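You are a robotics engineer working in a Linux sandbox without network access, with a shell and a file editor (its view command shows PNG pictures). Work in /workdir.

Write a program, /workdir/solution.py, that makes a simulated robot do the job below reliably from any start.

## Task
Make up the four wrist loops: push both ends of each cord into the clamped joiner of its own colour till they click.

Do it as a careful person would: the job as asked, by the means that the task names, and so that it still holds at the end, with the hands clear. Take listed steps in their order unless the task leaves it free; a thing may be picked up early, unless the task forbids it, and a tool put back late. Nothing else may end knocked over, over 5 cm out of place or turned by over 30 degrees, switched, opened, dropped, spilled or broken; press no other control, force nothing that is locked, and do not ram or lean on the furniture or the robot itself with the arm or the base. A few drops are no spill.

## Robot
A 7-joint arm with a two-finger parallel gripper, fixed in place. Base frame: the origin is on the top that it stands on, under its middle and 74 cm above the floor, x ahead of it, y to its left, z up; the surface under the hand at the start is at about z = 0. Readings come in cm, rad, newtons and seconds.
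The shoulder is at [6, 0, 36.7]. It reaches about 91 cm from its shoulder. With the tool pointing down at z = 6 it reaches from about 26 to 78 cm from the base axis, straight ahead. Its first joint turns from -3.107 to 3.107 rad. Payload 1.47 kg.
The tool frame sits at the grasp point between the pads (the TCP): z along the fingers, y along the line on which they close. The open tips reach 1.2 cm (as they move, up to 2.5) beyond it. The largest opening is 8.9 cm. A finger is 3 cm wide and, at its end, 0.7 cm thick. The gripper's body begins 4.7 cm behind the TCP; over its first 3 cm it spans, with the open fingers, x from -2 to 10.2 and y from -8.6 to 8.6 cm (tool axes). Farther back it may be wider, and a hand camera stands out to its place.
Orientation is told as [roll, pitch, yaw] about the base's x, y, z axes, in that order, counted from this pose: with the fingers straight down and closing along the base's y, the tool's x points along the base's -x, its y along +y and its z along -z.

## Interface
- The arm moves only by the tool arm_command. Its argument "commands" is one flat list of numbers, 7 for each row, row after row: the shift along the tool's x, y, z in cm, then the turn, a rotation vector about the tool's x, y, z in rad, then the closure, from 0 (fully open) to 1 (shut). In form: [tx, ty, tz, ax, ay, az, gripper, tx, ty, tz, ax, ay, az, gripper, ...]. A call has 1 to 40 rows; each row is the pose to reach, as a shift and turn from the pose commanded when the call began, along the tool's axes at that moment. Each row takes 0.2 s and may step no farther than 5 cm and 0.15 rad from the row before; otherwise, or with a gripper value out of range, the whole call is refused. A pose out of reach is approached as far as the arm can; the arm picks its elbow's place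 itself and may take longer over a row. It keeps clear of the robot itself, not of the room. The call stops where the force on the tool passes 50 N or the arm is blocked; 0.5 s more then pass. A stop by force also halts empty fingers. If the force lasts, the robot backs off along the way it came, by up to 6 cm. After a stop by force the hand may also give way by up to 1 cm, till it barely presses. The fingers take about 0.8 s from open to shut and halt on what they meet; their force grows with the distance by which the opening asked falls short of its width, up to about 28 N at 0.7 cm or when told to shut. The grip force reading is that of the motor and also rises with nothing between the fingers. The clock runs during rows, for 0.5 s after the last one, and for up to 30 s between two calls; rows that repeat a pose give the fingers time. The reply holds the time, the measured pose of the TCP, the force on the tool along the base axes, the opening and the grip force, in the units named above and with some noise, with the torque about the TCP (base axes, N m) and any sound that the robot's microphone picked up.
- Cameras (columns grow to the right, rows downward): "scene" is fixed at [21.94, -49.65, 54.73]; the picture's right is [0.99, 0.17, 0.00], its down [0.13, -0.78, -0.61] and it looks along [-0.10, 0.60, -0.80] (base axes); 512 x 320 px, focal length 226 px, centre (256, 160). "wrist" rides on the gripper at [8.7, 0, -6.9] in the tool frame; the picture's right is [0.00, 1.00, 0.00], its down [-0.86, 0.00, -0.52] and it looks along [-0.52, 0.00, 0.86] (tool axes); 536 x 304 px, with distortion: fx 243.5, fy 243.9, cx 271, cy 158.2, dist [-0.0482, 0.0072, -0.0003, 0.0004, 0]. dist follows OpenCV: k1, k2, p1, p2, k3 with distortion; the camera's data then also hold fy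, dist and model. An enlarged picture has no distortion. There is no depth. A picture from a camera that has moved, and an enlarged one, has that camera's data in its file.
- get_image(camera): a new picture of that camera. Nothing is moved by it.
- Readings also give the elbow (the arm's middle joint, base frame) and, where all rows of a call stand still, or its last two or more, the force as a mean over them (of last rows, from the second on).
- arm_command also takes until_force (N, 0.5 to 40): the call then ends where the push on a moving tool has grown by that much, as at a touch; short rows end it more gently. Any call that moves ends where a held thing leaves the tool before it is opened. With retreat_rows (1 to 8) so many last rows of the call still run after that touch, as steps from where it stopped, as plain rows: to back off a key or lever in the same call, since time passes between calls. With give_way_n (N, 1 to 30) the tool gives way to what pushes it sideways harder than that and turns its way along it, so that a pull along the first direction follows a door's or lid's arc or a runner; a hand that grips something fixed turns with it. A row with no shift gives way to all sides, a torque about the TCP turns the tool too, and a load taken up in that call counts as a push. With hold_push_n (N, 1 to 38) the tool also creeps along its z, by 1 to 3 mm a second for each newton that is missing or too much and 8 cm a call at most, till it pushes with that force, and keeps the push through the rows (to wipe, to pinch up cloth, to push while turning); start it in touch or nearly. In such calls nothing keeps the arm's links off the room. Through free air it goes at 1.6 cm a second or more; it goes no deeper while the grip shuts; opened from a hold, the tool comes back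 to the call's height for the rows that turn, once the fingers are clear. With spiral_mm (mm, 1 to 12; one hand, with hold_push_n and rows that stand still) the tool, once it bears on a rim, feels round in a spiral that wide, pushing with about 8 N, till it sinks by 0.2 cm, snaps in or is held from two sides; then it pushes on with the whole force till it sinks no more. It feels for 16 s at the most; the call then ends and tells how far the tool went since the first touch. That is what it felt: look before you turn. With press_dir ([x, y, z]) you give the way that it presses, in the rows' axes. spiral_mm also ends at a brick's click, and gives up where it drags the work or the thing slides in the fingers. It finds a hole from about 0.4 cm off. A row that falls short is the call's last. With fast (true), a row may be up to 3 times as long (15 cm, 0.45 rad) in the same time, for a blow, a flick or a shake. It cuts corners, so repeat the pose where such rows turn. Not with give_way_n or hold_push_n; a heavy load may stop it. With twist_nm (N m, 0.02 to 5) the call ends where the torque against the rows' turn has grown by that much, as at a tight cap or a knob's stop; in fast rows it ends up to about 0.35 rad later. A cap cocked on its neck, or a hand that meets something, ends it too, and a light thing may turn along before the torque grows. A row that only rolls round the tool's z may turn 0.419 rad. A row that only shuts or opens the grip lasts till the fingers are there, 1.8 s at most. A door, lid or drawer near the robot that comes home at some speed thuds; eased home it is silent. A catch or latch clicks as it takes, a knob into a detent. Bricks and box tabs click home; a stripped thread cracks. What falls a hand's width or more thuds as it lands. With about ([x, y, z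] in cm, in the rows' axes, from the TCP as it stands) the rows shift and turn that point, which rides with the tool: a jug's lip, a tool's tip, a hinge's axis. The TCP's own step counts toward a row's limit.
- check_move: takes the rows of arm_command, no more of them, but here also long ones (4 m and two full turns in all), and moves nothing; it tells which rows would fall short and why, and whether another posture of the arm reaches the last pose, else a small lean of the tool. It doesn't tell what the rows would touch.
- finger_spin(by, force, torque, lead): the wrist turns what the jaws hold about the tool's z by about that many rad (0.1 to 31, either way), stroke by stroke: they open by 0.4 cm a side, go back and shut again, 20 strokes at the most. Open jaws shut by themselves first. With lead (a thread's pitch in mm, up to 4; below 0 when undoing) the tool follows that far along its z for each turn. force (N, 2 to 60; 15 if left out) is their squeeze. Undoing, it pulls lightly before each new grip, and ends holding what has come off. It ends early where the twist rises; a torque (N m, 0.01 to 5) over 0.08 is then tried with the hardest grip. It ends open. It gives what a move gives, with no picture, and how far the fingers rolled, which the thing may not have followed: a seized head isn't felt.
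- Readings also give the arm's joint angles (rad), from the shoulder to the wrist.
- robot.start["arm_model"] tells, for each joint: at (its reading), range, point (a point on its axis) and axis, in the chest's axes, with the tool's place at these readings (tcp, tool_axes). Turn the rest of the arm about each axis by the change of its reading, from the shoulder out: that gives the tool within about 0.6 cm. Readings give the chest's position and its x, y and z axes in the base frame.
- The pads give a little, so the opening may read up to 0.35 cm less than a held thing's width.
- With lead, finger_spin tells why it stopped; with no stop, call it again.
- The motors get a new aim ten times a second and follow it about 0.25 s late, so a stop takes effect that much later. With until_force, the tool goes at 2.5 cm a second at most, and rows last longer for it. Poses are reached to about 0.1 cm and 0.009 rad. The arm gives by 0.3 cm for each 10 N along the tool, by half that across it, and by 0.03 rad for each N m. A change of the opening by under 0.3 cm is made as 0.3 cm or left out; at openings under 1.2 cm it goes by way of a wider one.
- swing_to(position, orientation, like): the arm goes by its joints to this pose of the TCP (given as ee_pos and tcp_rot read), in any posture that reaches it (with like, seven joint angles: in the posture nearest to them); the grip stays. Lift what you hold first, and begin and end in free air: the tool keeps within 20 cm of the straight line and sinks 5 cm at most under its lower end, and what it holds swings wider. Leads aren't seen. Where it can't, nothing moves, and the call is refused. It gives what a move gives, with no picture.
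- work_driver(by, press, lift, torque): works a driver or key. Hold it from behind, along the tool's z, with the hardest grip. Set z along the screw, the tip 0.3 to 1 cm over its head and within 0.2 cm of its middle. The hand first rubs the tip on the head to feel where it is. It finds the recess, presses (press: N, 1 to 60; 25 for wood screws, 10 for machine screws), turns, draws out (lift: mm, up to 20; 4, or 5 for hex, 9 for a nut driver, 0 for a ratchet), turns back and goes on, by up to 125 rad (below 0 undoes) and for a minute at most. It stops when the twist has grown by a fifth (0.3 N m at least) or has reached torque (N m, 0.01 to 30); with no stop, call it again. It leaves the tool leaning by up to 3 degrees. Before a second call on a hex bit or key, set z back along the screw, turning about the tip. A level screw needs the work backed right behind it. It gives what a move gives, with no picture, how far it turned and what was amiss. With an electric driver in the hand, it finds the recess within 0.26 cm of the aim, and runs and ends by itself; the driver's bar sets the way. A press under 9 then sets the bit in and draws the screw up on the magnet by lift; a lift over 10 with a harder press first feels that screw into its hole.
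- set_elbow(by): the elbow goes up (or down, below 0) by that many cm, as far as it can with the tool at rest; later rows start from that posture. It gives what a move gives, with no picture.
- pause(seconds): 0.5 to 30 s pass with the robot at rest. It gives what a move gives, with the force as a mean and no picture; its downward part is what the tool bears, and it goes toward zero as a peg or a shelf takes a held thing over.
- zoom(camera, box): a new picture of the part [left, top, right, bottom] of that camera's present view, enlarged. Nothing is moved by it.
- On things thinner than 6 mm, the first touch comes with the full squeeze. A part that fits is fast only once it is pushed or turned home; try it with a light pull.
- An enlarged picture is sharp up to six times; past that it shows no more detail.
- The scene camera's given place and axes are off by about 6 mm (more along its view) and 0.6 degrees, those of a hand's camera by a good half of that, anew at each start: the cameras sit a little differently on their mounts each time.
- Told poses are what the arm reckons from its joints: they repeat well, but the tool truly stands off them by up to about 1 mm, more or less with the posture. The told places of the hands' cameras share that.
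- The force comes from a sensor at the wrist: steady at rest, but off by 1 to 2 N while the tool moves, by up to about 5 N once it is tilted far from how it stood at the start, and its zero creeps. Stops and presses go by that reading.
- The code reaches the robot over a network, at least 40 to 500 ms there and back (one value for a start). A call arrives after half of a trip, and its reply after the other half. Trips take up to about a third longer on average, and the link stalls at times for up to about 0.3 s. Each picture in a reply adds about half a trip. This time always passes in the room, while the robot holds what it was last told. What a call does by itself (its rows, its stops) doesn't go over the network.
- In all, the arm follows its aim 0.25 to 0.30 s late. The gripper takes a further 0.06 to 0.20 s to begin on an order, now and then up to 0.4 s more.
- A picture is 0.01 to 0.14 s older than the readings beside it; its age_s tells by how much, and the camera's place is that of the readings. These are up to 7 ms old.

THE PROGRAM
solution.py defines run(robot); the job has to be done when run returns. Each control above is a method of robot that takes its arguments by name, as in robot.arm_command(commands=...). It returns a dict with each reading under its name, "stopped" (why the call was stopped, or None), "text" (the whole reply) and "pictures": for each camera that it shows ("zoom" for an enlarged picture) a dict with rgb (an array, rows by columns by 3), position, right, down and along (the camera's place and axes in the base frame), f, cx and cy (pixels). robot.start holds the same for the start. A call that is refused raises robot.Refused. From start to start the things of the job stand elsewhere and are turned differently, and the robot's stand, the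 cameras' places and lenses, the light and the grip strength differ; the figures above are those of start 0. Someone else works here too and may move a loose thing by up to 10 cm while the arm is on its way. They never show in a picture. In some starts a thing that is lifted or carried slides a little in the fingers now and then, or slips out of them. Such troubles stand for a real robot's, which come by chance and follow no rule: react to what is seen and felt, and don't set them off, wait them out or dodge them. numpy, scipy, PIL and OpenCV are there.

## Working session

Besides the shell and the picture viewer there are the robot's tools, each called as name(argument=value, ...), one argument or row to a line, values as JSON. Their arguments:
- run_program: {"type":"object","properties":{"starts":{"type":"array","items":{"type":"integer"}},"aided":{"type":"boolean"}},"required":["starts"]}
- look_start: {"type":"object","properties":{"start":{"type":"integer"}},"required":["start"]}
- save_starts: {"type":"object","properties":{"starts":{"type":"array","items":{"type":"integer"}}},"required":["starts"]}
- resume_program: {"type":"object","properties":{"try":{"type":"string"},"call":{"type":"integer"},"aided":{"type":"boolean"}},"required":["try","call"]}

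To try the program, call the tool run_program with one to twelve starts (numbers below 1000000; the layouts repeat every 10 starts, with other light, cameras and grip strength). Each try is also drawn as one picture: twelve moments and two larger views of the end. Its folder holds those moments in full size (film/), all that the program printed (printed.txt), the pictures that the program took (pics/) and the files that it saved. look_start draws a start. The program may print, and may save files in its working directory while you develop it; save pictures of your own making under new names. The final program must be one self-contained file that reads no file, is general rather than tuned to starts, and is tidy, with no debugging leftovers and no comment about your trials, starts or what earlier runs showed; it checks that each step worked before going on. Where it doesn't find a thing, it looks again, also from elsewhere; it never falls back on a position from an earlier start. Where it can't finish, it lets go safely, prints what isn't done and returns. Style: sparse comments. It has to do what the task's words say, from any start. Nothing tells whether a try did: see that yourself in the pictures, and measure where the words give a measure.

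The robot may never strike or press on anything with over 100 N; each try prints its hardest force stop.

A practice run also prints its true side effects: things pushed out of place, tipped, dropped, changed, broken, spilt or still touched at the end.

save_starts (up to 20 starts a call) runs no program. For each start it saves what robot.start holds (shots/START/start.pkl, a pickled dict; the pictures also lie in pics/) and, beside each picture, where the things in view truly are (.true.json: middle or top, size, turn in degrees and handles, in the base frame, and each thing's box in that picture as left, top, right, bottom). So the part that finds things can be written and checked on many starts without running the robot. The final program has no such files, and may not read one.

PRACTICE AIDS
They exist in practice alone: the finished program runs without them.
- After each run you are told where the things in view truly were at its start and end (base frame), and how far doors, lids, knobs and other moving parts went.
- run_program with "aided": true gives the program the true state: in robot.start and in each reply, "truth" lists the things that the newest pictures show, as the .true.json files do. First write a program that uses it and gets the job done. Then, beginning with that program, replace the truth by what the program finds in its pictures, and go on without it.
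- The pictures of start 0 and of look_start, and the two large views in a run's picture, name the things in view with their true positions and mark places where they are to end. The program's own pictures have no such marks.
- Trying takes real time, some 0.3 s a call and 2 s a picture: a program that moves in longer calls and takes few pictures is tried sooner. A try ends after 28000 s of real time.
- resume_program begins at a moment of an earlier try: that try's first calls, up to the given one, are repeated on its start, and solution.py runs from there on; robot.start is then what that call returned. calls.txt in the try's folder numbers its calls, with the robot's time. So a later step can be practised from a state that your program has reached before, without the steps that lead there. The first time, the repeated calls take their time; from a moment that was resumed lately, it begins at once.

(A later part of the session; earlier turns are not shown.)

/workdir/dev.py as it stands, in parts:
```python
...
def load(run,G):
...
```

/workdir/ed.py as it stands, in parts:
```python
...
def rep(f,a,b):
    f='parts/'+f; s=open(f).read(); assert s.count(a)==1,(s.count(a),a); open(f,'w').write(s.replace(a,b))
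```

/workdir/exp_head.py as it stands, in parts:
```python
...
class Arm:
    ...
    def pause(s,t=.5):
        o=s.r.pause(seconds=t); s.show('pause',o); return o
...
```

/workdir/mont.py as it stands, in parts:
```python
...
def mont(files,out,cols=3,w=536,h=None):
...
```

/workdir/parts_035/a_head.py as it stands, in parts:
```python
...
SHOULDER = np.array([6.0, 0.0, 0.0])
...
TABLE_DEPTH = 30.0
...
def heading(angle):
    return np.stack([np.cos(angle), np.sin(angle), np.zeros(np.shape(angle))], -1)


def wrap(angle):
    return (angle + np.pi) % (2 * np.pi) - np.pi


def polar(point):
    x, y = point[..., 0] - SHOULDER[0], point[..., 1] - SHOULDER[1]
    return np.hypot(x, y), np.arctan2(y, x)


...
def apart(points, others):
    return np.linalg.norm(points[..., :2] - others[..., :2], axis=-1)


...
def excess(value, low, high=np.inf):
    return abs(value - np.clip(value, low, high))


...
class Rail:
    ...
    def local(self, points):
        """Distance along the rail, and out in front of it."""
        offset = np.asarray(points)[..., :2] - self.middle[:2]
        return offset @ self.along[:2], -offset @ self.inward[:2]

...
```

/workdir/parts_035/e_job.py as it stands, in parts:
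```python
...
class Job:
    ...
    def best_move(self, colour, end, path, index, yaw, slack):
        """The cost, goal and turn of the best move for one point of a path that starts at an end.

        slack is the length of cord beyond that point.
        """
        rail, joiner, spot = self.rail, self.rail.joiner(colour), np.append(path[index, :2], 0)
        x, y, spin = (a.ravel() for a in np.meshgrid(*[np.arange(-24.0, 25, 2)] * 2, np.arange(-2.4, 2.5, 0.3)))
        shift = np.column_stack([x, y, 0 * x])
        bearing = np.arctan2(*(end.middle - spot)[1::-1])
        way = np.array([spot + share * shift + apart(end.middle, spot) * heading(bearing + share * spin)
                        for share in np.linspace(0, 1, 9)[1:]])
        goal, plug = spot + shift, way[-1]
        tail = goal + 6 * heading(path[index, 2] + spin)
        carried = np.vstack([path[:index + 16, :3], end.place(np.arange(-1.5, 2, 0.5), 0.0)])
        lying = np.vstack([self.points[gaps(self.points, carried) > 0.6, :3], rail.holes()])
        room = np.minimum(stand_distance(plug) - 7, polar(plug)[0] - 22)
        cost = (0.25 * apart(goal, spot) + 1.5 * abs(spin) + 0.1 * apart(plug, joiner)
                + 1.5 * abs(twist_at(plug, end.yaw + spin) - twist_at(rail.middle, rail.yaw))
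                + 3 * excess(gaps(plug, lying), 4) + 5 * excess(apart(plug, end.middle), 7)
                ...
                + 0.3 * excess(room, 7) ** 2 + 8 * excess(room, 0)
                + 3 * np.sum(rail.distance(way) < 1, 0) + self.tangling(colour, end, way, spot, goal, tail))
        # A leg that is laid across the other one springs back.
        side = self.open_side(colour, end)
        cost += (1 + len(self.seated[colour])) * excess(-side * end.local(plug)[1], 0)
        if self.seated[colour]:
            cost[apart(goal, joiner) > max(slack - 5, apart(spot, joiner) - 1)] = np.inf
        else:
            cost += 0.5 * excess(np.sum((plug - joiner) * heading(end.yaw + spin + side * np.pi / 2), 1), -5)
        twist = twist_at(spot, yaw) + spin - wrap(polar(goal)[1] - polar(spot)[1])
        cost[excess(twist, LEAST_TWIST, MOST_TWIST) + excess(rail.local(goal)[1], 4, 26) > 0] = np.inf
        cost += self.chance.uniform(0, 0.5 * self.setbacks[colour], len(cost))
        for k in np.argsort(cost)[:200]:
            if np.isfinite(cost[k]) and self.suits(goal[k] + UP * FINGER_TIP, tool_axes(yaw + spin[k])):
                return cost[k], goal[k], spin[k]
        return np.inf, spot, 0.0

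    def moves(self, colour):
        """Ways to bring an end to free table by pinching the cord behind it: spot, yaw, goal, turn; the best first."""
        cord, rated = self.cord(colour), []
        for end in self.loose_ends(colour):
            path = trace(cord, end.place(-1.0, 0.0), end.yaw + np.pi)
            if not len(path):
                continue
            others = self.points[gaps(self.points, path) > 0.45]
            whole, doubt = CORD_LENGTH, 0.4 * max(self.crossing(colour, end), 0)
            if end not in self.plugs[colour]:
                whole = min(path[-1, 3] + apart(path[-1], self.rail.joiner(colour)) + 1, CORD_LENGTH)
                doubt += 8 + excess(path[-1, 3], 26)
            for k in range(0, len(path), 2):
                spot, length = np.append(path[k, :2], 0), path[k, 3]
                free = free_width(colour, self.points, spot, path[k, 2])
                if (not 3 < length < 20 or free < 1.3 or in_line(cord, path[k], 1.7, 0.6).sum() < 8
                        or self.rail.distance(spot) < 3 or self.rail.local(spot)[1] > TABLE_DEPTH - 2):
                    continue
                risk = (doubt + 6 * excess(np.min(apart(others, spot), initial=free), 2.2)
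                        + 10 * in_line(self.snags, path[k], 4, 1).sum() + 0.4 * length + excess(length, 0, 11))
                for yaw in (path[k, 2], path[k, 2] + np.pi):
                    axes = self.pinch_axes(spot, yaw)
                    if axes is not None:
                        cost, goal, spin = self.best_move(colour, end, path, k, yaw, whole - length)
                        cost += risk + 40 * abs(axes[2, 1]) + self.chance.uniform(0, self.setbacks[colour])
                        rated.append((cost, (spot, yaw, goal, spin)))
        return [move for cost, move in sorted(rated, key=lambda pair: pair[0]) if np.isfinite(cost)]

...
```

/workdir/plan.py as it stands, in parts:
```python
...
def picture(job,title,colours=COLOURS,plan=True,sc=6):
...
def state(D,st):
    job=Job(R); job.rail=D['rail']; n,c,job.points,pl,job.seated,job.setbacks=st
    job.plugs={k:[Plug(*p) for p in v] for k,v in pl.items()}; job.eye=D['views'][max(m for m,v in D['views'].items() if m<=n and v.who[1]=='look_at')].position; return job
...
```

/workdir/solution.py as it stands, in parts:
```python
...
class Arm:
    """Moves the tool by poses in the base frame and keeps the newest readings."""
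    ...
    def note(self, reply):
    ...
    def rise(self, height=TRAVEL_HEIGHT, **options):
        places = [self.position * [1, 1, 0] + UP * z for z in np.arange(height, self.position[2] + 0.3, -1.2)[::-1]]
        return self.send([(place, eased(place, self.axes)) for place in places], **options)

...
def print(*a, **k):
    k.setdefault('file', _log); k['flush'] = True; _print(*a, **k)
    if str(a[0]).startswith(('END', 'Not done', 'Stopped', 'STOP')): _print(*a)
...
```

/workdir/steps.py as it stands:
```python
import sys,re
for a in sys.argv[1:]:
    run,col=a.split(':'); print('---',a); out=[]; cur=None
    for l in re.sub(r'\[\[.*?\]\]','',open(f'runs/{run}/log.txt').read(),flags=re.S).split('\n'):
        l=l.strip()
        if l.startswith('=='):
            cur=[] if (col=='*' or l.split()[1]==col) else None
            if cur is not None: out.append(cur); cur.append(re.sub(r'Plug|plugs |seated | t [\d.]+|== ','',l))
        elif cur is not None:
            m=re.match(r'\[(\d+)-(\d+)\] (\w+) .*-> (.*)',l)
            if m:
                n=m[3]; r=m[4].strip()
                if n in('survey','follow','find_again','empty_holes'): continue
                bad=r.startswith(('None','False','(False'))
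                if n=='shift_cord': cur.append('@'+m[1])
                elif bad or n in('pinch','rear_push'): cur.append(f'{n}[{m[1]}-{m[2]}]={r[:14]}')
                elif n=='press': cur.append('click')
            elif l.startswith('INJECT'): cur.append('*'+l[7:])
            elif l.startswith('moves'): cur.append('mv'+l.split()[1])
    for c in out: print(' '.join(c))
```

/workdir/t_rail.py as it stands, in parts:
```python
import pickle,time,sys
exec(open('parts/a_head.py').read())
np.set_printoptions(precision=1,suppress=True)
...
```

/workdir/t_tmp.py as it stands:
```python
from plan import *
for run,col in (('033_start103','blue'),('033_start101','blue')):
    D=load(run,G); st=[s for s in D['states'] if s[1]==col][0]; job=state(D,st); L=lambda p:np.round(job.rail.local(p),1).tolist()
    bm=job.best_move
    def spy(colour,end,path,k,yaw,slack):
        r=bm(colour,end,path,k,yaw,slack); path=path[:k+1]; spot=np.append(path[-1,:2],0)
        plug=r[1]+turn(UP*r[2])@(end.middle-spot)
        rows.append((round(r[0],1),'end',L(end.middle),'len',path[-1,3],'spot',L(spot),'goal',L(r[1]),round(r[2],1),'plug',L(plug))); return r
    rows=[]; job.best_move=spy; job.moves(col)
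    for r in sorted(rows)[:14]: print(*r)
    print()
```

run_program(
  starts=[101,111,141,151,102,123,134,144,116,167,118,119],
)

```text
start 101: the program ran to its end; ended at 822 s after 566 calls; force stops 0; side effects: none; picture: runs/035_start101/film.png
truly, at the start (base frame, cm): red loop cord middle [49.5, -30.7, 0.3]; red cord end middle [47.8, -20.9, 0.5], turned -3.0 degrees; red cord end middle [52.2, -21.2, 0.5], turned -3.0 degrees; black loop cord middle [10.0, -29.9, 0.3]; black cord end middle [5.9, -20.8, 0.5], turned 12.0 degrees; black cord end middle [10.2, -19.9, 0.5], turned 12.0 degrees; green loop cord middle [70.8, -35.4, 0.3]; green cord end middle [67.8, -25.9, 0.5], turned 5.0 degrees; green cord end middle [72.2, -25.5, 0.5], turned 5.0 degrees; blue loop cord middle [18.6, -15.2, 0.3]
truly, at the end (base frame, cm): red loop cord middle [27.6, -17.5, 1.6]; red cord end middle [27.6, -7.9, 2.9], turned -6.0 degrees; red cord end middle [30.2, -8.2, 3.0], turned -6.0 degrees; black loop cord middle [35.6, -18.4, 1.6]; black cord end middle [35.1, -8.7, 3.0], turned -6.0 degrees; black cord end middle [37.7, -9.0, 2.9], turned -6.0 degrees; green loop cord middle [42.8, -19.2, 1.6]; green cord end middle [42.7, -9.6, 2.9], turned -6.0 degrees; green cord end middle [45.3, -9.8, 3.0], turned -6.0 degrees; blue loop cord middle [49.0, -19.3, 1.7]; blue cord end middle [50.2, -10.3, 2.9], turned 173.0 degrees; blue cord end middle [52.8, -10.7, 2.9], turned 173.0 degrees; wrist loop card middle [46.5, 8.2, 9.0], turned -8.0 degrees
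END t 821.6 calls 566 pics 68 real 1427 failures {'red': 2, 'black': 2, 'green': 2, 'blue': 7}

start 111: the program ran to its end; ended at 628 s after 461 calls; force stops 0; side effects: none; picture: runs/035_start111/film.png
truly, at the start (base frame, cm): red loop cord middle [49.5, -30.7, 0.3]; red cord end middle [47.8, -20.9, 0.5], turned -3.0 degrees; red cord end middle [52.2, -21.2, 0.5], turned -3.0 degrees; black loop cord middle [10.0, -29.9, 0.3]; black cord end middle [5.9, -20.8, 0.5], turned 12.0 degrees; black cord end middle [10.2, -19.9, 0.5], turned 12.0 degrees; green loop cord middle [70.8, -35.4, 0.3]; green cord end middle [67.8, -25.9, 0.5], turned 5.0 degrees; green cord end middle [72.2, -25.5, 0.5], turned 5.0 degrees; blue loop cord middle [18.6, -15.2, 0.3]; blue cord end middle [15.8, -5.7, 0.5], turned 3.0 degrees; blue cord end middle [20.2, -5.4, 0.5], turned 3.0 degrees
truly, at the end (base frame, cm): red loop cord middle [27.7, -17.5, 1.6]; red cord end middle [27.6, -8.0, 2.9], turned -6.0 degrees; red cord end middle [30.2, -8.2, 2.9], turned -6.0 degrees; black loop cord middle [35.6, -18.4, 1.6]; black cord end middle [35.1, -8.7, 3.0], turned -6.0 degrees; black cord end middle [37.7, -9.1, 3.0], turned -6.0 degrees; green loop cord middle [42.6, -19.1, 1.6]; green cord end middle [42.7, -9.5, 3.0], turned -6.0 degrees; green cord end middle [45.3, -9.8, 3.0], turned -6.0 degrees; blue loop cord middle [50.7, -20.0, 1.6]; blue cord end middle [50.3, -10.3, 3.0], turned -6.0 degrees; blue cord end middle [52.8, -10.7, 3.0], turned -6.0 degrees; wrist loop card middle [46.5, 8.2, 9.0], turned -8.0 degrees
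END t 627.9 calls 461 pics 53 real 1153 failures {'red': 2, 'black': 2, 'green': 2, 'blue': 4}

start 141: the program ran to its end; ended at 937 s after 564 calls; force stops 0; side effects: none; picture: runs/035_start141/film.png
truly, at the start (base frame, cm): red loop cord middle [49.5, -30.7, 0.3]; red cord end middle [47.8, -20.9, 0.5], turned -3.0 degrees; red cord end middle [52.2, -21.2, 0.5], turned -3.0 degrees; black loop cord middle [10.0, -29.9, 0.3]; black cord end middle [5.9, -20.8, 0.5], turned 12.0 degrees; black cord end middle [10.2, -19.9, 0.5], turned 12.0 degrees; green loop cord middle [70.8, -35.4, 0.3]; green cord end middle [67.8, -25.9, 0.5], turned 5.0 degrees; green cord end middle [72.2, -25.5, 0.5], turned 5.0 degrees; blue loop cord middle [18.6, -15.2, 0.3]; blue cord end middle [15.8, -5.7, 0.5], turned 3.0 degrees; blue cord end middle [20.2, -5.4, 0.5], turned 3.0 degrees; wrist loop card middle [46.5, 8.2, 9.0], turned -8.0 degrees
truly, at the end (base frame, cm): red loop cord middle [27.7, -17.5, 1.6]; red cord end middle [27.6, -7.9, 2.9], turned -6.0 degrees; red cord end middle [30.2, -8.1, 2.9], turned -6.0 degrees; black loop cord middle [35.6, -18.4, 1.6]; black cord end middle [35.1, -8.8, 3.0], turned -6.0 degrees; black cord end middle [37.7, -9.0, 2.9], turned -6.0 degrees; green loop cord middle [42.6, -19.2, 1.6]; green cord end middle [42.7, -9.5, 2.9], turned -6.0 degrees; green cord end middle [45.3, -9.9, 3.0], turned -6.0 degrees; blue loop cord middle [49.9, -19.7, 1.8]; blue cord end middle [52.8, -10.7, 2.9], turned 174.0 degrees; blue cord end middle [50.3, -10.3, 2.9], turned 174.0 degrees; wrist loop card middle [46.5, 8.2, 9.0], turned -8.0 degrees
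END t 936.8 calls 564 pics 67 real 1503 failures {'red': 2, 'black': 2, 'green': 2, 'blue': 6}

start 151: the program ran to its end; ended at 643 s after 459 calls; force stops 0; side effects: none; picture: runs/035_start151/film.png
truly, at the start (base frame, cm): red loop cord middle [49.5, -30.7, 0.3]; red cord end middle [47.8, -20.9, 0.5], turned -3.0 degrees; red cord end middle [52.2, -21.2, 0.5], turned -3.0 degrees; black loop cord middle [10.0, -29.9, 0.3]; black cord end middle [5.9, -20.8, 0.5], turned 12.0 degrees; black cord end middle [10.2, -19.9, 0.5], turned 12.0 degrees; green loop cord middle [70.8, -35.4, 0.3]; green cord end middle [67.8, -25.9, 0.5], turned 5.0 degrees; green cord end middle [72.2, -25.5, 0.5], turned 5.0 degrees; blue loop cord middle [18.6, -15.2, 0.3]; wrist loop card middle [46.5, 8.2, 9.0], turned -8.0 degrees
truly, at the end (base frame, cm): red loop cord middle [27.9, -17.5, 1.6]; red cord end middle [27.6, -8.0, 2.9], turned -6.0 degrees; red cord end middle [30.2, -8.1, 3.0], turned -6.0 degrees; black loop cord middle [35.1, -18.4, 1.6]; black cord end middle [35.1, -8.7, 2.9], turned -6.0 degrees; black cord end middle [37.7, -9.1, 2.9], turned -6.0 degrees; green loop cord middle [42.7, -19.1, 1.6]; green cord end middle [42.7, -9.5, 2.9], turned -6.0 degrees; green cord end middle [45.3, -9.8, 3.0], turned -6.0 degrees; blue loop cord middle [52.2, -19.6, 1.7]; blue cord end middle [50.3, -10.3, 2.9], turned 174.0 degrees; blue cord end middle [52.8, -10.7, 2.9], turned 174.0 degrees; wrist loop card middle [46.5, 8.2, 9.0], turned -8.0 degrees
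END t 642.6 calls 459 pics 55 real 1182 failures {'red': 2, 'black': 2, 'green': 2, 'blue': 4}

start 102: the program ran to its end; ended at 756 s after 438 calls; force stops 0; side effects: none; picture: runs/035_start102/film.png
truly, at the start (base frame, cm): red loop cord middle [61.6, -16.3, 0.3]; black loop cord middle [8.8, -24.5, 0.3]; green loop cord middle [77.8, -8.7, 0.3]; blue loop cord middle [35.7, -18.3, 0.3]; blue cord end middle [31.4, -9.4, 0.5], turned 13.0 degrees; blue cord end middle [35.7, -8.4, 0.5], turned 13.0 degrees
truly, at the end (base frame, cm): red loop cord middle [32.8, -13.4, 1.5]; red cord end middle [31.1, -4.0, 2.9], turned 2.0 degrees; red cord end middle [33.7, -3.8, 2.9], turned 4.0 degrees; black loop cord middle [40.9, -12.9, 1.6]; black cord end middle [38.7, -3.5, 2.9], turned 4.0 degrees; black cord end middle [41.3, -3.2, 3.0], turned 4.0 degrees; green loop cord middle [47.9, -12.4, 1.6]; green cord end middle [46.3, -2.9, 3.0], turned 4.0 degrees; green cord end middle [48.9, -2.8, 3.0], turned 4.0 degrees; blue loop cord middle [55.6, -11.8, 1.6]; blue cord end middle [53.9, -2.4, 3.0], turned 4.0 degrees; blue cord end middle [56.5, -2.2, 2.9], turned 4.0 degrees; wrist loop card middle [44.4, 14.5, 9.0], turned 6.0 degrees
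END t 755.3 calls 438 pics 50 real 1336 failures {'red': 2, 'black': 3, 'green': 2, 'blue': 2}

start 123: the program ran to its end; ended at 807 s after 551 calls; force stops 0; side effects: none; picture: runs/035_start123/film.png
truly, at the start (base frame, cm): red loop cord middle [48.2, -36.2, 0.3]; red cord end middle [47.7, -26.3, 0.5], turned -10.0 degrees; red cord end middle [52.0, -27.1, 0.5], turned -10.0 degrees; black loop cord middle [8.9, -32.7, 0.2]; green loop cord middle [74.6, -26.0, 0.3]; green cord end middle [71.6, -16.5, 0.5], turned 5.0 degrees; green cord end middle [76.0, -16.1, 0.5], turned 5.0 degrees; blue loop cord middle [29.6, -33.4, 0.3]; blue cord end middle [23.5, -25.6, 0.5], turned 25.0 degrees; blue cord end middle [27.5, -23.7, 0.5], turned 25.0 degrees
truly, at the end (base frame, cm): red loop cord middle [29.6, -19.9, 1.6]; red cord end middle [30.2, -10.3, 3.0], turned -11.0 degrees; red cord end middle [32.7, -10.8, 3.0], turned -11.0 degrees; black loop cord middle [37.1, -21.3, 1.6]; black cord end middle [37.6, -11.8, 2.9], turned -11.0 degrees; black cord end middle [40.2, -12.1, 2.9], turned -11.0 degrees; green loop cord middle [43.5, -22.4, 1.5]; green cord end middle [45.1, -13.1, 2.9], turned -12.0 degrees; green cord end middle [47.7, -13.7, 3.0], turned -11.0 degrees; blue loop cord middle [52.2, -24.2, 1.6]; blue cord end middle [52.6, -14.6, 3.0], turned -11.0 degrees; blue cord end middle [55.1, -15.1, 3.0], turned -11.0 degrees; wrist loop card middle [42.3, 7.7, 9.0], turned -10.0 degrees
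END t 807.4 calls 551 pics 57 real 1430 failures {'red': 2, 'black': 2, 'green': 5, 'blue': 3}

start 134: the program ran to its end; ended at 717 s after 481 calls; force stops 0; side effects: none; picture: runs/035_start134/film.png
truly, at the start (base frame, cm): red loop cord middle [35.1, -21.7, 0.2]; red cord end middle [25.9, -25.6, 0.5], turned 100.0 degrees; red cord end middle [25.2, -21.3, 0.5], turned 100.0 degrees; black loop cord middle [15.3, -73.3, 0.3]; black cord end middle [5.4, -72.4, 0.5], turned 72.0 degrees; black cord end middle [6.8, -68.2, 0.5], turned 72.0 degrees; green loop cord middle [26.4, -8.3, 0.3]; green cord end middle [16.5, -8.0, 0.5], turned 75.0 degrees; green cord end middle [17.6, -3.7, 0.5], turned 75.0 degrees; blue loop cord middle [17.2, -52.6, 0.3]; blue cord end middle [10.6, -60.0, 0.5], turned 125.0 degrees; blue cord end middle [8.0, -56.5, 0.5], turned 125.0 degrees; wrist loop card middle [-11.7, -43.5, 9.0], turned 92.0 degrees
truly, at the end (base frame, cm): red loop cord middle [18.6, -46.8, 1.5]; red cord end middle [9.1, -48.7, 2.9], turned 92.0 degrees; red cord end middle [9.0, -46.1, 2.9], turned 93.0 degrees; black loop cord middle [18.3, -39.1, 1.6]; black cord end middle [8.8, -41.1, 3.0], turned 93.0 degrees; black cord end middle [8.7, -38.5, 2.9], turned 93.0 degrees; green loop cord middle [18.0, -31.3, 1.7]; green cord end middle [8.6, -33.5, 2.9], turned 92.0 degrees; green cord end middle [8.3, -30.9, 3.0], turned 93.0 degrees; blue loop cord middle [17.7, -23.9, 1.6]; blue cord end middle [8.2, -25.9, 3.0], turned 92.0 degrees; blue cord end middle [8.1, -23.3, 3.0], turned 93.0 degrees; wrist loop card middle [-11.7, -43.5, 9.0], turned 92.0 degrees
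END t 717.2 calls 481 pics 56 real 1301 failures {'red': 2, 'black': 2, 'green': 3, 'blue': 4}

start 144: the program ran to its end; ended at 766 s after 493 calls; force stops 0; side effects: none; picture: runs/035_start144/film.png
truly, at the start (base frame, cm): red loop cord middle [35.1, -21.7, 0.2]; red cord end middle [25.9, -25.6, 0.5], turned 100.0 degrees; red cord end middle [25.2, -21.3, 0.5], turned 100.0 degrees; black loop cord middle [15.3, -73.3, 0.3]; black cord end middle [5.4, -72.4, 0.5], turned 72.0 degrees; black cord end middle [6.8, -68.2, 0.5], turned 72.0 degrees; green loop cord middle [26.4, -8.3, 0.3]; blue loop cord middle [17.2, -52.6, 0.3]; blue cord end middle [10.6, -60.0, 0.5], turned 125.0 degrees; blue cord end middle [8.0, -56.5, 0.5], turned 125.0 degrees
truly, at the end (base frame, cm): red loop cord middle [18.6, -47.2, 1.6]; red cord end middle [9.1, -48.7, 3.0], turned 92.0 degrees; red cord end middle [9.0, -46.1, 2.9], turned 92.0 degrees; black loop cord middle [18.3, -39.1, 1.6]; black cord end middle [8.8, -41.1, 2.9], turned 93.0 degrees; black cord end middle [8.7, -38.5, 2.9], turned 93.0 degrees; green loop cord middle [18.0, -32.0, 1.6]; green cord end middle [8.6, -33.5, 3.0], turned 92.0 degrees; green cord end middle [8.3, -30.9, 3.0], turned 93.0 degrees; blue loop cord middle [17.6, -24.1, 1.6]; blue cord end middle [8.1, -25.9, 2.9], turned 93.0 degrees; blue cord end middle [8.1, -23.3, 2.9], turned 92.0 degrees; wrist loop card middle [-11.7, -43.5, 9.0], turned 92.0 degrees
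END t 766.4 calls 493 pics 56 real 1336 failures {'red': 3, 'black': 2, 'green': 3, 'blue': 3}

start 116: the program ran to its end; ended at 686 s after 457 calls; force stops 0; side effects: none; picture: runs/035_start116/film.png
truly, at the start (base frame, cm): red loop cord middle [61.2, -2.1, 0.3]; red cord end middle [56.9, 6.8, 0.5], turned 12.0 degrees; red cord end middle [61.2, 7.8, 0.5], turned 12.0 degrees; black loop cord middle [8.9, -27.3, 0.3]; black cord end middle [4.2, -18.6, 0.5], turned 15.0 degrees; black cord end middle [8.5, -17.4, 0.5], turned 15.0 degrees; green loop cord middle [70.8, -7.3, 0.3]; blue loop cord middle [18.4, -24.8, 0.3]; blue cord end middle [20.1, -15.0, 0.5], turned -23.0 degrees; blue cord end middle [24.2, -16.7, 0.5], turned -23.0 degrees
truly, at the end (base frame, cm): red loop cord middle [26.5, -11.1, 1.6]; red cord end middle [26.7, -1.5, 3.0], turned 8.0 degrees; black loop cord middle [34.6, -9.8, 1.6]; black cord end middle [31.6, -0.7, 3.0], turned 9.0 degrees; black cord end middle [34.2, -0.2, 2.9], turned 9.0 degrees; green loop cord middle [41.6, -8.7, 1.6]; green cord end middle [39.1, 0.6, 2.9], turned 9.0 degrees; green cord end middle [41.7, 1.0, 3.0], turned 9.0 degrees; blue loop cord middle [49.6, -7.5, 1.6]; blue cord end middle [46.6, 1.7, 3.0], turned 9.0 degrees; blue cord end middle [49.2, 2.0, 2.9], turned 9.0 degrees; wrist loop card middle [38.4, 19.6, 9.0], turned 0.0 degrees
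END t 686.0 calls 457 pics 53 real 1268 failures {'red': 2, 'black': 3, 'green': 2, 'blue': 2}

start 167: the program ran to its end; ended at 648 s after 476 calls; force stops 0; side effects: none; picture: runs/035_start167/film.png
truly, at the start (base frame, cm): red loop cord middle [65.3, -29.3, 0.2]; red cord end middle [58.7, -21.9, 0.5], turned 28.0 degrees; red cord end middle [62.6, -19.8, 0.5], turned 28.0 degrees; black loop cord middle [17.9, -16.7, 0.3]; black cord end middle [14.3, -7.5, 0.5], turned 9.0 degrees; black cord end middle [18.6, -6.8, 0.5], turned 9.0 degrees; green loop cord middle [78.4, -12.3, 0.3]; green cord end middle [74.0, -3.4, 0.5], turned 14.0 degrees; green cord end middle [78.3, -2.4, 0.5], turned 14.0 degrees; blue loop cord middle [21.2, -8.6, 0.4]; blue cord end middle [15.6, -1.0, 0.5], turned 33.0 degrees; wrist loop card middle [42.2, 16.2, 9.0], turned 1.0 degrees
truly, at the end (base frame, cm): red loop cord middle [31.8, -13.0, 1.5]; red cord end middle [30.2, -3.5, 2.9], turned 3.0 degrees; red cord end middle [32.8, -3.4, 2.9], turned 3.0 degrees; black loop cord middle [39.9, -12.5, 1.6]; black cord end middle [37.8, -3.1, 3.0], turned 3.0 degrees; black cord end middle [40.4, -2.9, 2.9], turned 3.0 degrees; green loop cord middle [46.9, -12.2, 1.6]; green cord end middle [45.4, -2.7, 2.9], turned 3.0 degrees; green cord end middle [48.0, -2.6, 3.0], turned 3.0 degrees; blue loop cord middle [53.3, -11.5, 1.6]; blue cord end middle [53.0, -2.2, 3.0], turned 3.0 degrees; blue cord end middle [55.6, -2.0, 2.9], turned 3.0 degrees; wrist loop card middle [42.2, 16.2, 9.0], turned 1.0 degrees
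END t 647.7 calls 476 pics 59 real 1209 failures {'red': 2, 'black': 3, 'green': 2, 'blue': 3}

start 118: the program ran to its end; ended at 725 s after 496 calls; force stops 0; side effects: none; picture: runs/035_start118/film.png
truly, at the start (base frame, cm): red loop cord middle [57.7, -4.1, 0.3]; red cord end middle [60.7, 5.4, 0.5], turned -31.0 degrees; red cord end middle [64.5, 3.2, 0.5], turned -31.0 degrees; black loop cord middle [7.6, -23.9, 0.3]; black cord end middle [8.9, -14.0, 0.5], turned -20.0 degrees; green loop cord middle [72.5, -19.7, 0.3]; green cord end middle [70.9, -9.9, 0.5], turned -3.0 degrees; green cord end middle [75.3, -10.1, 0.5], turned -3.0 degrees; blue loop cord middle [19.9, -30.0, 0.2]; wrist loop card middle [37.6, 16.4, 9.0], turned 6.0 degrees
truly, at the end (base frame, cm): red loop cord middle [27.5, -11.1, 1.6]; red cord end middle [28.7, -1.4, 3.0], turned 1.0 degrees; black loop cord middle [35.1, -10.8, 1.6]; black cord end middle [33.7, -1.3, 2.9], turned 2.0 degrees; black cord end middle [36.3, -1.2, 2.9], turned 2.0 degrees; green loop cord middle [42.7, -10.6, 1.6]; green cord end middle [41.3, -1.1, 2.9], turned 1.0 degrees; green cord end middle [43.9, -1.0, 3.0], turned 2.0 degrees; blue loop cord middle [50.8, -10.3, 1.6]; blue cord end middle [48.9, -0.8, 3.0], turned 2.0 degrees; blue cord end middle [51.5, -0.8, 3.0], turned 2.0 degrees; wrist loop card middle [37.6, 16.4, 9.0], turned 6.0 degrees
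END t 725.2 calls 496 pics 60 real 1317 failures {'red': 4, 'black': 3, 'green': 2, 'blue': 2}

start 119: the program ran to its end; ended at 783 s after 480 calls; force stops 0; side effects: none; picture: runs/035_start119/film.png
truly, at the start (base frame, cm): red loop cord middle [61.1, -7.3, 0.3]; red cord end middle [53.5, -0.9, 0.5], turned 37.0 degrees; red cord end middle [57.0, 1.7, 0.5], turned 37.0 degrees; black loop cord middle [21.0, -21.8, 0.3]; black cord end middle [16.1, -13.2, 0.5], turned 17.0 degrees; black cord end middle [20.3, -11.9, 0.5], turned 17.0 degrees; green loop cord middle [78.8, -14.7, 0.2]; green cord end middle [74.9, -5.5, 0.5], turned 10.0 degrees; blue loop cord middle [35.0, -25.0, 0.2]; wrist loop card middle [29.3, 22.0, 9.0], turned 16.0 degrees
truly, at the end (base frame, cm): red loop cord middle [34.6, -7.1, 1.6]; red cord end middle [31.4, 2.0, 3.0], turned 13.0 degrees; red cord end middle [33.9, 2.5, 3.0], turned 13.0 degrees; black loop cord middle [42.5, -5.3, 1.6]; black cord end middle [38.8, 3.6, 2.9], turned 13.0 degrees; black cord end middle [41.3, 4.3, 2.9], turned 13.0 degrees; green loop cord middle [49.4, -3.6, 1.6]; green cord end middle [46.2, 5.4, 2.9], turned 13.0 degrees; green cord end middle [48.7, 6.0, 3.0], turned 13.0 degrees; blue loop cord middle [57.3, -1.8, 1.6]; blue cord end middle [53.6, 7.2, 3.0], turned 13.0 degrees; blue cord end middle [56.1, 7.8, 3.0], turned 13.0 degrees; wrist loop card middle [29.3, 22.0, 9.0], turned 16.0 degrees
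END t 783.1 calls 480 pics 53 real 1370 failures {'red': 2, 'black': 3, 'green': 2, 'blue': 3}
```

```bash
cd /workdir; rm -rf parts_035; cp -r parts parts_035; python3 steps.py 035_start101:blue 035_start111:blue 035_start141:blue 035_start151:blue 035_start123:green 035_start134:blue 035_start118:red; python3 plan2.py 6 035_start101:blue 035_start111:blue 035_start141:blue 035_start151:blue
```

```text
--- 035_start101:blue
blue [] ((15.89 -5.72 93) (20.27 -5.42 92)) pts 145 mv16 pinch[128-138]=True @124
blue [] () pts 148 mv61 pinch[167-177]=True @162
blue [] () pts 155 mv30 pinch[211-217]=False @204
blue [] () pts 154 mv56 pinch[236-246]=True @233
blue [] () pts 148 mv87 pinch[277-286]=True @273
blue [] ((46.83 -17.59 38) (47.43 -27.61 331)) pts 153 click
blue [-1] ((56.40 -15.04 23)) pts 157 click
--- 035_start111:blue
blue [] ((20.16 -5.28 93) (15.76 -5.53 93)) pts 154 mv15 pinch[127-137]=True @123
blue [] () pts 133 mv52 pinch[166-173]=True @162
blue [] ((31.43 -30.32 142) (33.82 -27.94 142)) pts 141 click
blue [1] ((35.85 -26.93 180)) pts 136 click
--- 035_start141:blue
blue [] ((20.18 -5.39 93) (15.77 -5.69 93)) pts 144 mv12 pinch[134-144]=True @130
blue [] () pts 144 mv55 pinch[172-180]=True @168
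blue [] () pts 145 mv130 pinch[205-215]=True @202
blue [] ((48.28 -28.76 21)) pts 133 click
blue [1] () pts 128 mv102 pinch[305-315]=True @299
blue [1] ((46.33 -15.22 106)) pts 147 click
--- 035_start151:blue
blue [] ((20.27 -5.54 93) (15.89 -5.78 92)) pts 152 mv15 pinch[129-136]=True @125
blue [] () pts 128 mv38 pinch[165-175]=True @161
blue [] ((23.41 -23.82 99) (32.40 -28.20 32)) pts 124 click
blue [1] ((44.26 -15.82 157)) pts 108 click
--- 035_start123:green
green [] ((71.65 -16.64 95) (76.06 -16.25 95)) pts 146 press[371-391]=(False 1.425) rear_push[391-394]=False
green [] ((55.84 -34.75 340) (44.10 -13.01 87)) pts 113 mv77 pinch[404-414]=True @401
green [] ((54.09 -31.75 19) (43.85 -22.02 71)) pts 115 click
green [-1] ((54.69 -31.73 356)) pts 97 mv52 pinch[474-484]=True @470
green [-1] ((59.73 -28.43 360)) pts 125 click
--- 035_start134:blue
blue [] ((8.03 -56.53 215) (10.64 -59.99 215)) pts 162 mv24 pinch[140-150]=True @136
blue [] ((16.59 -54.69 208) (15.94 -52.79 222)) pts 160 grip_plug[165-174]=None
blue [] ((15.94 -52.83 222) (16.72 -54.86 209)) pts 141 click
blue [1] ((28.40 -36.87 284)) pts 110 click
--- 035_start118:red
red [] ((64.45 3.07 59)) pts 139 mv32 pinch[64-71]=True @58
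red [] () pts 169 mv144 pinch[94-102]=True @90
red [] ((52.68 -10.39 47) (44.53 -5.70 75)) pts 170 click
red [-1] ((42.26 -10.83 28)) pts 89 click
```

View /workdir/pics/m.png

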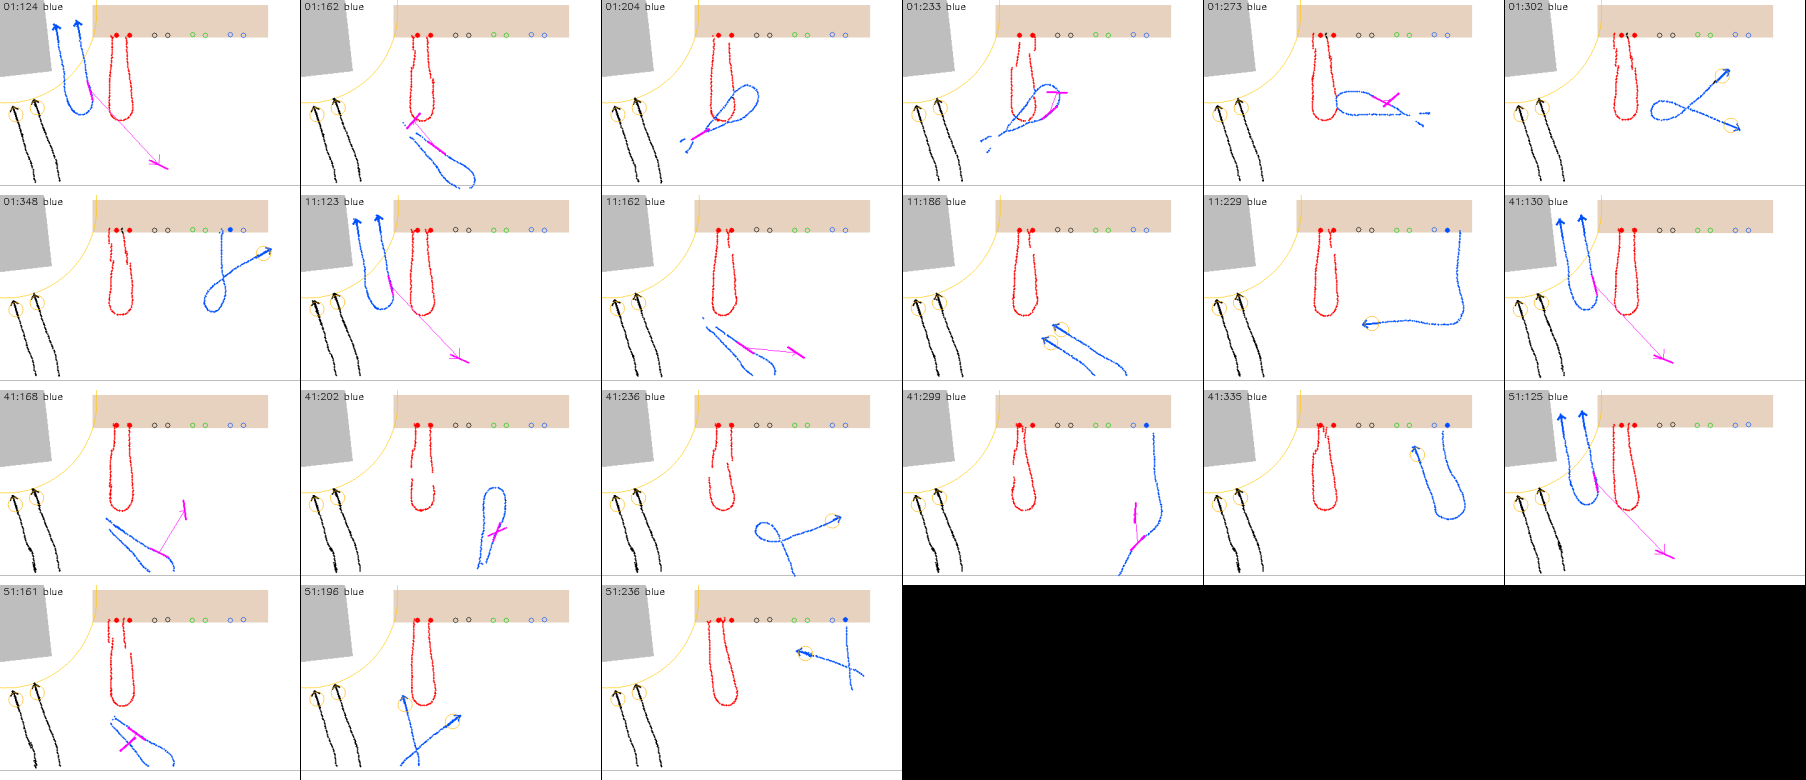

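```bash
cd /workdir && grep -n "pinch\|shift_cord" runs/035_start151/trace.txt | sed -n 1,22p | cut -c1-150; sed -n 134,139p runs/035_start151/calls.txt | cut -c1-120; cat parts/[a-e]_*.py > solution.py; cat >> solution.py <<'E'

def run(robot):
    arm = Arm.__new__(Arm); arm.robot = robot; arm.sounds = []; arm.note(robot.start)
    arm.position, arm.axes, arm.closure = arm.true_position, arm.true_axes, 1.0
    for h in (7, 8.5, 10, 11.5):
        arm.rise(h); robot.pause(seconds=1)
        for cam in ('scene', 'wrist'):
            o = robot.get_image(camera=cam)
            print(h, cam, np.round(arm.true_position, 1), np.round(arm.true_axes[2], 2), [{k: v for k, v in t.items() if k in ('middle',)} for t in o['truth'] if 'blue cord end' in str(t)])
E
```

```text
129:129 check_move can_reach<hover_over<shift_cord every row is in reach 
130:130 zoom close_up<pinch<g 3.25 times; it has an f, cx and cy of its own 
131:131 174.6 open_to<shut_round<pinch [21.51, -17.97, 12.01] [0.0, -0.002, 1.711] F [0.35, 0.14, -0.15] w 1.92 0.0 q [-0.86, -0.27, -0.0, 3.06, 0.0, 
132:132 175.8 straight<shut_round<pinch [21.3, -18.09, 5.65] [0.002, 0.0, 1.689] F [0.4, 0.0, -0.1] w 1.92 0.0 q [-0.86, 0.15, -0.01, 3.03, -0.02, -0.
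133:133 177.2 straight<shut_round<pinch [21.27, -18.07, 3.73] [0.002, 0.002, 1.689] F [0.5, -0.1, 0.2] w 1.92 0.0 q [-0.86, 0.28, -0.01, 3.0, -0.02, -
134:134 180.3 straight<shut_round<pinch [21.25, -18.04, 2.54] [0.002, 0.002, 1.689] F [0.2, 0.1, 1.0] w 1.92 0.2 q [-0.86, 0.36, -0.01, 2.98, -0.02, -
135:135 181.3 straight<shut_round<pinch [21.25, -18.04, 2.54] [0.002, 0.002, 1.689] F [0.3, -0.1, 0.2] w 1.92 0.0 q [-0.86, 0.36, -0.01, 2.98, -0.02, 
136:136 182.5 open_to<shut_round<pinch [21.25, -18.04, 2.54] [0.002, 0.002, 1.681] F [0.24, 0.01, -0.01] w 0.32 27.9 q [-0.86, 0.36, -0.01, 2.98, -0.0
137:137 184.9 rise<shift_cord<g [21.23, -18.0, 7.0] [0.002, 0.0, 1.681] F [0.2, 0.2, -0.2] w 0.32 28.3 q [-0.86, 0.06, -0.01, 3.04, -0.01, 0.04, 0.6] 
138:138 189.5 glide<shift_cord<g [27.49, -25.92, 7.02] [0.0, 0.002, 2.143] F [0.2, 0.0, -0.1] w 0.32 27.5 q [-0.97, 0.24, 0.07, 2.71, -0.09, 0.19, 0.1
139:139 194.1 glide<shift_cord<g [33.48, -34.0, 7.04] [0.0, 0.0, 2.611] F [0.3, 0.2, 0.1] w 0.32 28.2 q [-1.1, 0.44, 0.18, 2.35, -0.22, 0.36, -0.2] e 
140:140 196.5 straight<set_down<shift_cord [33.47, -33.94, 2.85] [0.002, 0.0, 2.609] F [0.5, -0.2, 0.0] w 0.32 28.1 q [-1.05, 0.56, 0.13, 2.32, -0.26,
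141:141 197.8 open_to<set_down<shift_cord [33.5, -33.93, 2.88] [0.002, 0.0, 2.609] F [0.33, 0.06, 0.04] w 1.6 0.1 q [-1.05, 0.56, 0.13, 2.32, -0.26, 0
142:142 199.2 rise<set_down<shift_cord [33.47, -33.93, 7.03] [0.002, 0.0, 2.611] F [0.2, 0.0, -0.1] w 1.6 0.1 q [-1.1, 0.44, 0.18, 2.36, -0.22, 0.36, 
165:165 check_move can_reach<hover_over<shift_cord every row is in reach 
166:166 zoom close_up<pinch<g 3.23 times; it has an f, cx and cy of its own 
167:167 229.0 open_to<shut_round<pinch [29.12, -30.15, 12.04] [0.0, 0.004, 2.408] F [0.16, -0.18, -0.08] w 1.92 0.0 q [-0.96, 0.14, 0.04, 2.58, -0.01,
168:168 230.2 straight<shut_round<pinch [29.21, -30.36, 5.61] [-0.003, -0.009, 2.419] F [0.2, 0.1, -0.1] w 1.92 0.0 q [-0.95, 0.38, 0.02, 2.54, -0.03,
169:169 231.6 straight<shut_round<pinch [29.2, -30.35, 3.69] [0.0, 0.0, 2.419] F [0.2, 0.1, -0.1] w 1.92 0.0 q [-0.94, 0.44, 0.01, 2.53, -0.03, 0.17, 
173:173 237.1 straight<shut_round<pinch [29.23, -30.32, 2.53] [0.0, 0.0, 2.419] F [0.2, 0.0, 0.0] w 1.2 0.1 q [-0.93, 0.49, 0.01, 2.52, -0.03, 0.13, -
174:174 238.1 straight<shut_round<pinch [29.23, -30.32, 2.53] [0.0, 0.0, 2.419] F [0.3, 0.1, 0.1] w 1.81 0.1 q [-0.93, 0.49, 0.01, 2.52, -0.03, 0.13, 
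175:175 239.3 open_to<shut_round<pinch [29.23, -30.32, 2.53] [0.0, 0.0, 2.419] F [0.27, 0.08, 0.04] w 0.32 27.6 q [-0.93, 0.49, 0.01, 2.52, -0.03, 0.1
134 180.3 s arm_command
135 181.3 s arm_command
136 182.5 s arm_command
137 184.9 s arm_command
138 189.5 s arm_command
139 194.1 s arm_command
```

resume_program(
  try="035_start151",
  call=136,
  aided=true,
)

```text
start 151: the program ran to its end; ended at 194 s after 16 calls; force stops 0; side effects: blue loop cord is still touched; picture: runs/036_start151/film.png
truly, at the start (base frame, cm): red loop cord middle [49.5, -30.7, 0.3]; red cord end middle [47.8, -20.9, 0.5], turned -3.0 degrees; red cord end middle [52.2, -21.2, 0.5], turned -3.0 degrees; black loop cord middle [10.0, -29.9, 0.3]; black cord end middle [5.9, -20.8, 0.5], turned 12.0 degrees; black cord end middle [10.2, -19.9, 0.5], turned 12.0 degrees; green loop cord middle [70.8, -35.4, 0.3]; green cord end middle [67.8, -25.9, 0.5], turned 5.0 degrees; green cord end middle [72.2, -25.5, 0.5], turned 5.0 degrees; blue loop cord middle [18.6, -15.2, 0.3]; wrist loop card middle [46.5, 8.2, 9.0], turned -8.0 degrees
truly, at the end (base frame, cm): red loop cord middle [27.7, -17.5, 1.6]; red cord end middle [27.6, -8.0, 3.0], turned -6.0 degrees; red cord end middle [30.2, -8.1, 3.0], turned -6.0 degrees; black loop cord middle [10.0, -29.9, 0.3]; black cord end middle [5.9, -20.8, 0.5], turned 12.0 degrees; black cord end middle [10.2, -19.9, 0.5], turned 12.0 degrees; green loop cord middle [70.8, -35.4, 0.3]; blue loop cord middle [20.0, -15.8, 5.4]; blue cord end middle [15.9, -7.4, 0.6], turned 54.0 degrees; wrist loop card middle [46.5, 8.2, 9.0], turned -8.0 degrees
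7 scene [ 21.2 -18.    7. ] [ 0.  0. -1.] []
7 wrist [ 21.2 -18.    7. ] [ 0.  0. -1.] [{}]
8.5 scene [ 21.2 -18.    8.5] [ 0.  0. -1.] [{}]
8.5 wrist [ 21.2 -18.    8.5] [ 0.  0. -1.] [{}, {}]
10 scene [ 21.2 -18.   10. ] [ 0.  0. -1.] [{}, {}]
10 wrist [ 21.2 -18.   10. ] [ 0.  0. -1.] [{}]
11.5 scene [ 21.3 -18.1  11.5] [ 0.  0. -1.] [{}]
11.5 wrist [ 21.3 -18.1  11.5] [ 0.  0. -1.] [{}]
```

```bash
cd /workdir && sed -i "s/\[{k: v for k, v in t.items() if k in ('middle',)} for t in/[str(t)[:110] for t in/; s/np.round(arm.true_position, 1), np.round(arm.true_axes\[2\], 2), //" solution.py; tail -2 solution.py
```

```text
            o = robot.get_image(camera=cam)
            print(h, cam, [str(t)[:110] for t in o['truth'] if 'blue cord end' in str(t)])
```

resume_program(
  try="035_start151",
  call=136,
  aided=true,
)

```text
start 151: the program ran to its end; ended at 194 s after 16 calls; force stops 0; side effects: blue loop cord is still touched; picture: runs/037_start151/film.png
truly, at the start (base frame, cm): red loop cord middle [49.5, -30.7, 0.3]; red cord end middle [47.8, -20.9, 0.5], turned -3.0 degrees; red cord end middle [52.2, -21.2, 0.5], turned -3.0 degrees; black loop cord middle [10.0, -29.9, 0.3]; black cord end middle [5.9, -20.8, 0.5], turned 12.0 degrees; black cord end middle [10.2, -19.9, 0.5], turned 12.0 degrees; green loop cord middle [70.8, -35.4, 0.3]; green cord end middle [67.8, -25.9, 0.5], turned 5.0 degrees; green cord end middle [72.2, -25.5, 0.5], turned 5.0 degrees; blue loop cord middle [18.6, -15.2, 0.3]; wrist loop card middle [46.5, 8.2, 9.0], turned -8.0 degrees
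truly, at the end (base frame, cm): red loop cord middle [27.7, -17.5, 1.6]; red cord end middle [27.6, -8.0, 3.0], turned -6.0 degrees; red cord end middle [30.2, -8.1, 3.0], turned -6.0 degrees; black loop cord middle [10.0, -29.9, 0.3]; black cord end middle [5.9, -20.8, 0.5], turned 12.0 degrees; black cord end middle [10.2, -19.9, 0.5], turned 12.0 degrees; green loop cord middle [70.8, -35.4, 0.3]; blue loop cord middle [20.0, -15.8, 5.3]; blue cord end middle [15.9, -7.4, 0.6], turned 53.0 degrees; wrist loop card middle [46.5, 8.2, 9.0], turned -8.0 degrees
7 scene ["{'name': 'blue cord end', 'centre': [20.7, -6.1, 1.0], 'size': [1.0, 1.0, 3.5], 'yaw': 30.0, 'tilt': 62, 'foot"]
7 wrist ["{'name': 'blue cord end', 'centre': [15.4, -6.4, 0.5], 'size': [1.0, 1.0, 3.5], 'yaw': 11.0, 'tilt': 90, 'foot", "{'name': 'blue cord end', 'centre': [20.7, -6.1, 1.0], 'size': [1.0, 1.0, 3.5], 'yaw': 30.0, 'tilt': 62, 'foot"]
8.5 scene ["{'name': 'blue cord end', 'centre': [15.5, -6.7, 0.5], 'size': [1.0, 1.0, 3.5], 'yaw': 16.0, 'tilt': 90, 'foot", "{'name': 'blue cord end', 'centre': [20.5, -6.7, 1.2], 'size': [1.0, 1.0, 3.5], 'yaw': 56.0, 'tilt': 53, 'foot"]
8.5 wrist ["{'name': 'blue cord end', 'centre': [15.5, -6.7, 0.5], 'size': [1.0, 1.0, 3.5], 'yaw': 16.0, 'tilt': 90, 'foot", "{'name': 'blue cord end', 'centre': [20.4, -6.7, 1.2], 'size': [1.0, 1.0, 3.5], 'yaw': 56.0, 'tilt': 53, 'foot"]
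10 scene ["{'name': 'blue cord end', 'centre': [15.7, -7.1, 0.6], 'size': [1.0, 1.0, 3.5], 'yaw': 32.0, 'tilt': 86, 'foot", "{'name': 'blue cord end', 'centre': [20.1, -7.5, 1.7], 'size': [1.0, 1.0, 3.5], 'yaw': 76.0, 'tilt': 45, 'foot"]
10 wrist ["{'name': 'blue cord end', 'centre': [15.7, -7.1, 0.6], 'size': [1.0, 1.0, 3.5], 'yaw': 32.0, 'tilt': 86, 'foot"]
11.5 scene ["{'name': 'blue cord end', 'centre': [15.9, -7.4, 0.6], 'size': [1.0, 1.0, 3.5], 'yaw': 53.0, 'tilt': 80, 'foot"]
11.5 wrist ["{'name': 'blue cord end', 'centre': [15.9, -7.4, 0.6], 'size': [1.0, 1.0, 3.5], 'yaw': 53.0, 'tilt': 80, 'foot"]
```

```bash
cd /workdir && python3 - <<'E'
from ed import *
rep('e_job.py','''        bearing = np.arctan2(*(end.middle - spot)[1::-1])
        way = np.array([spot + share * shift + apart(end.middle, spot) * heading(bearing + share * spin)
''','''        lever, bearing = polar(end.middle, spot)
        way = np.array([spot + share * shift + lever * heading(bearing + share * spin)
''')
rep('a_head.py','''def polar(point):
    x, y = point[..., 0] - SHOULDER[0], point[..., 1] - SHOULDER[1]
''','''def polar(point, centre=SHOULDER):
    x, y = point[..., 0] - centre[..., 0], point[..., 1] - centre[..., 1]
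''')
rep('e_job.py','''heading(end.yaw + spin + side * np.pi / 2), 1), -5)
''','''heading(end.yaw + spin + side * np.pi / 2), 1), -5)
            # The other leg trails behind the fingers, and the two plugs must not meet.
            cost += 2 * np.clip(3.5 + side * lever * wrap(bearing + spin - polar(end.middle, goal)[1]), 0, 6)
''')
rep('e_job.py','''doubt += 8 + excess(path[-1, 3], 26)''','''doubt += 8 + excess(path[-1, 3], 26) + 20 * (self.rail.local(end.middle)[1] > TABLE_DEPTH - 2.5)''')
E
python3 t_tmp.py | tail -15 | head -6; cat > nth.py <<'E'
# nth.py COLS run:colour[:k] ...  plan for the k-th state of that colour
from plan import *
ims=[]
for a in sys.argv[2:]:
    run,col,*k=a.split(':'); D=load(run,G)
    st=[s for s in D['states'] if s[1]==col][int((k or [0])[0])]; job=state(D,st)
    job.grip_for=lambda c,p,pts: None
    ims.append(picture(job,f'{run[-2:]}:{st[0]} {col}',[col]))
c=int(sys.argv[1]); mont(ims,'pics/m.png',c,1800//c)
E
python3 nth.py 3 035_start101:blue 035_start111:blue 035_start141:blue 034_start113:blue 034_start137:blue 034_start137:black 034_start116:black 033_start124:green 034_start109:black 033_start124:blue 033_start108:red 035_start118:red:1 035_start101:blue:1 035_start111:blue:1 035_start141:blue:1 >/dev/null
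```

```text
13.8 end [-24.7, -0.2] len 14.5 spot [-21.7, 14.9] goal [-21.5, 16.9] 1.8 plug [-35.4, 23.3]
14.0 end [-24.7, -0.2] len 13.5 spot [-22.1, 14.0] goal [-21.7, 18.0] 1.8 plug [-35.0, 23.7]
14.6 end [-24.7, -0.2] len 10.5 spot [-23.1, 11.2] goal [-12.8, 14.1] 2.1 plug [-21.8, 21.2]
14.7 end [-24.7, -0.2] len 11.5 spot [-22.9, 12.1] goal [-10.5, 14.8] 1.8 plug [-22.1, 19.4]
15.0 end [-24.7, -0.2] len 12.5 spot [-22.5, 13.1] goal [-10.6, 11.8] 2.1 plug [-21.0, 20.4]
19.6 end [-20.4, -0.9] len 12.5 spot [-17.7, 12.3] goal [-32.3, 26.0] -1.2 plug [-21.0, 18.7]
```

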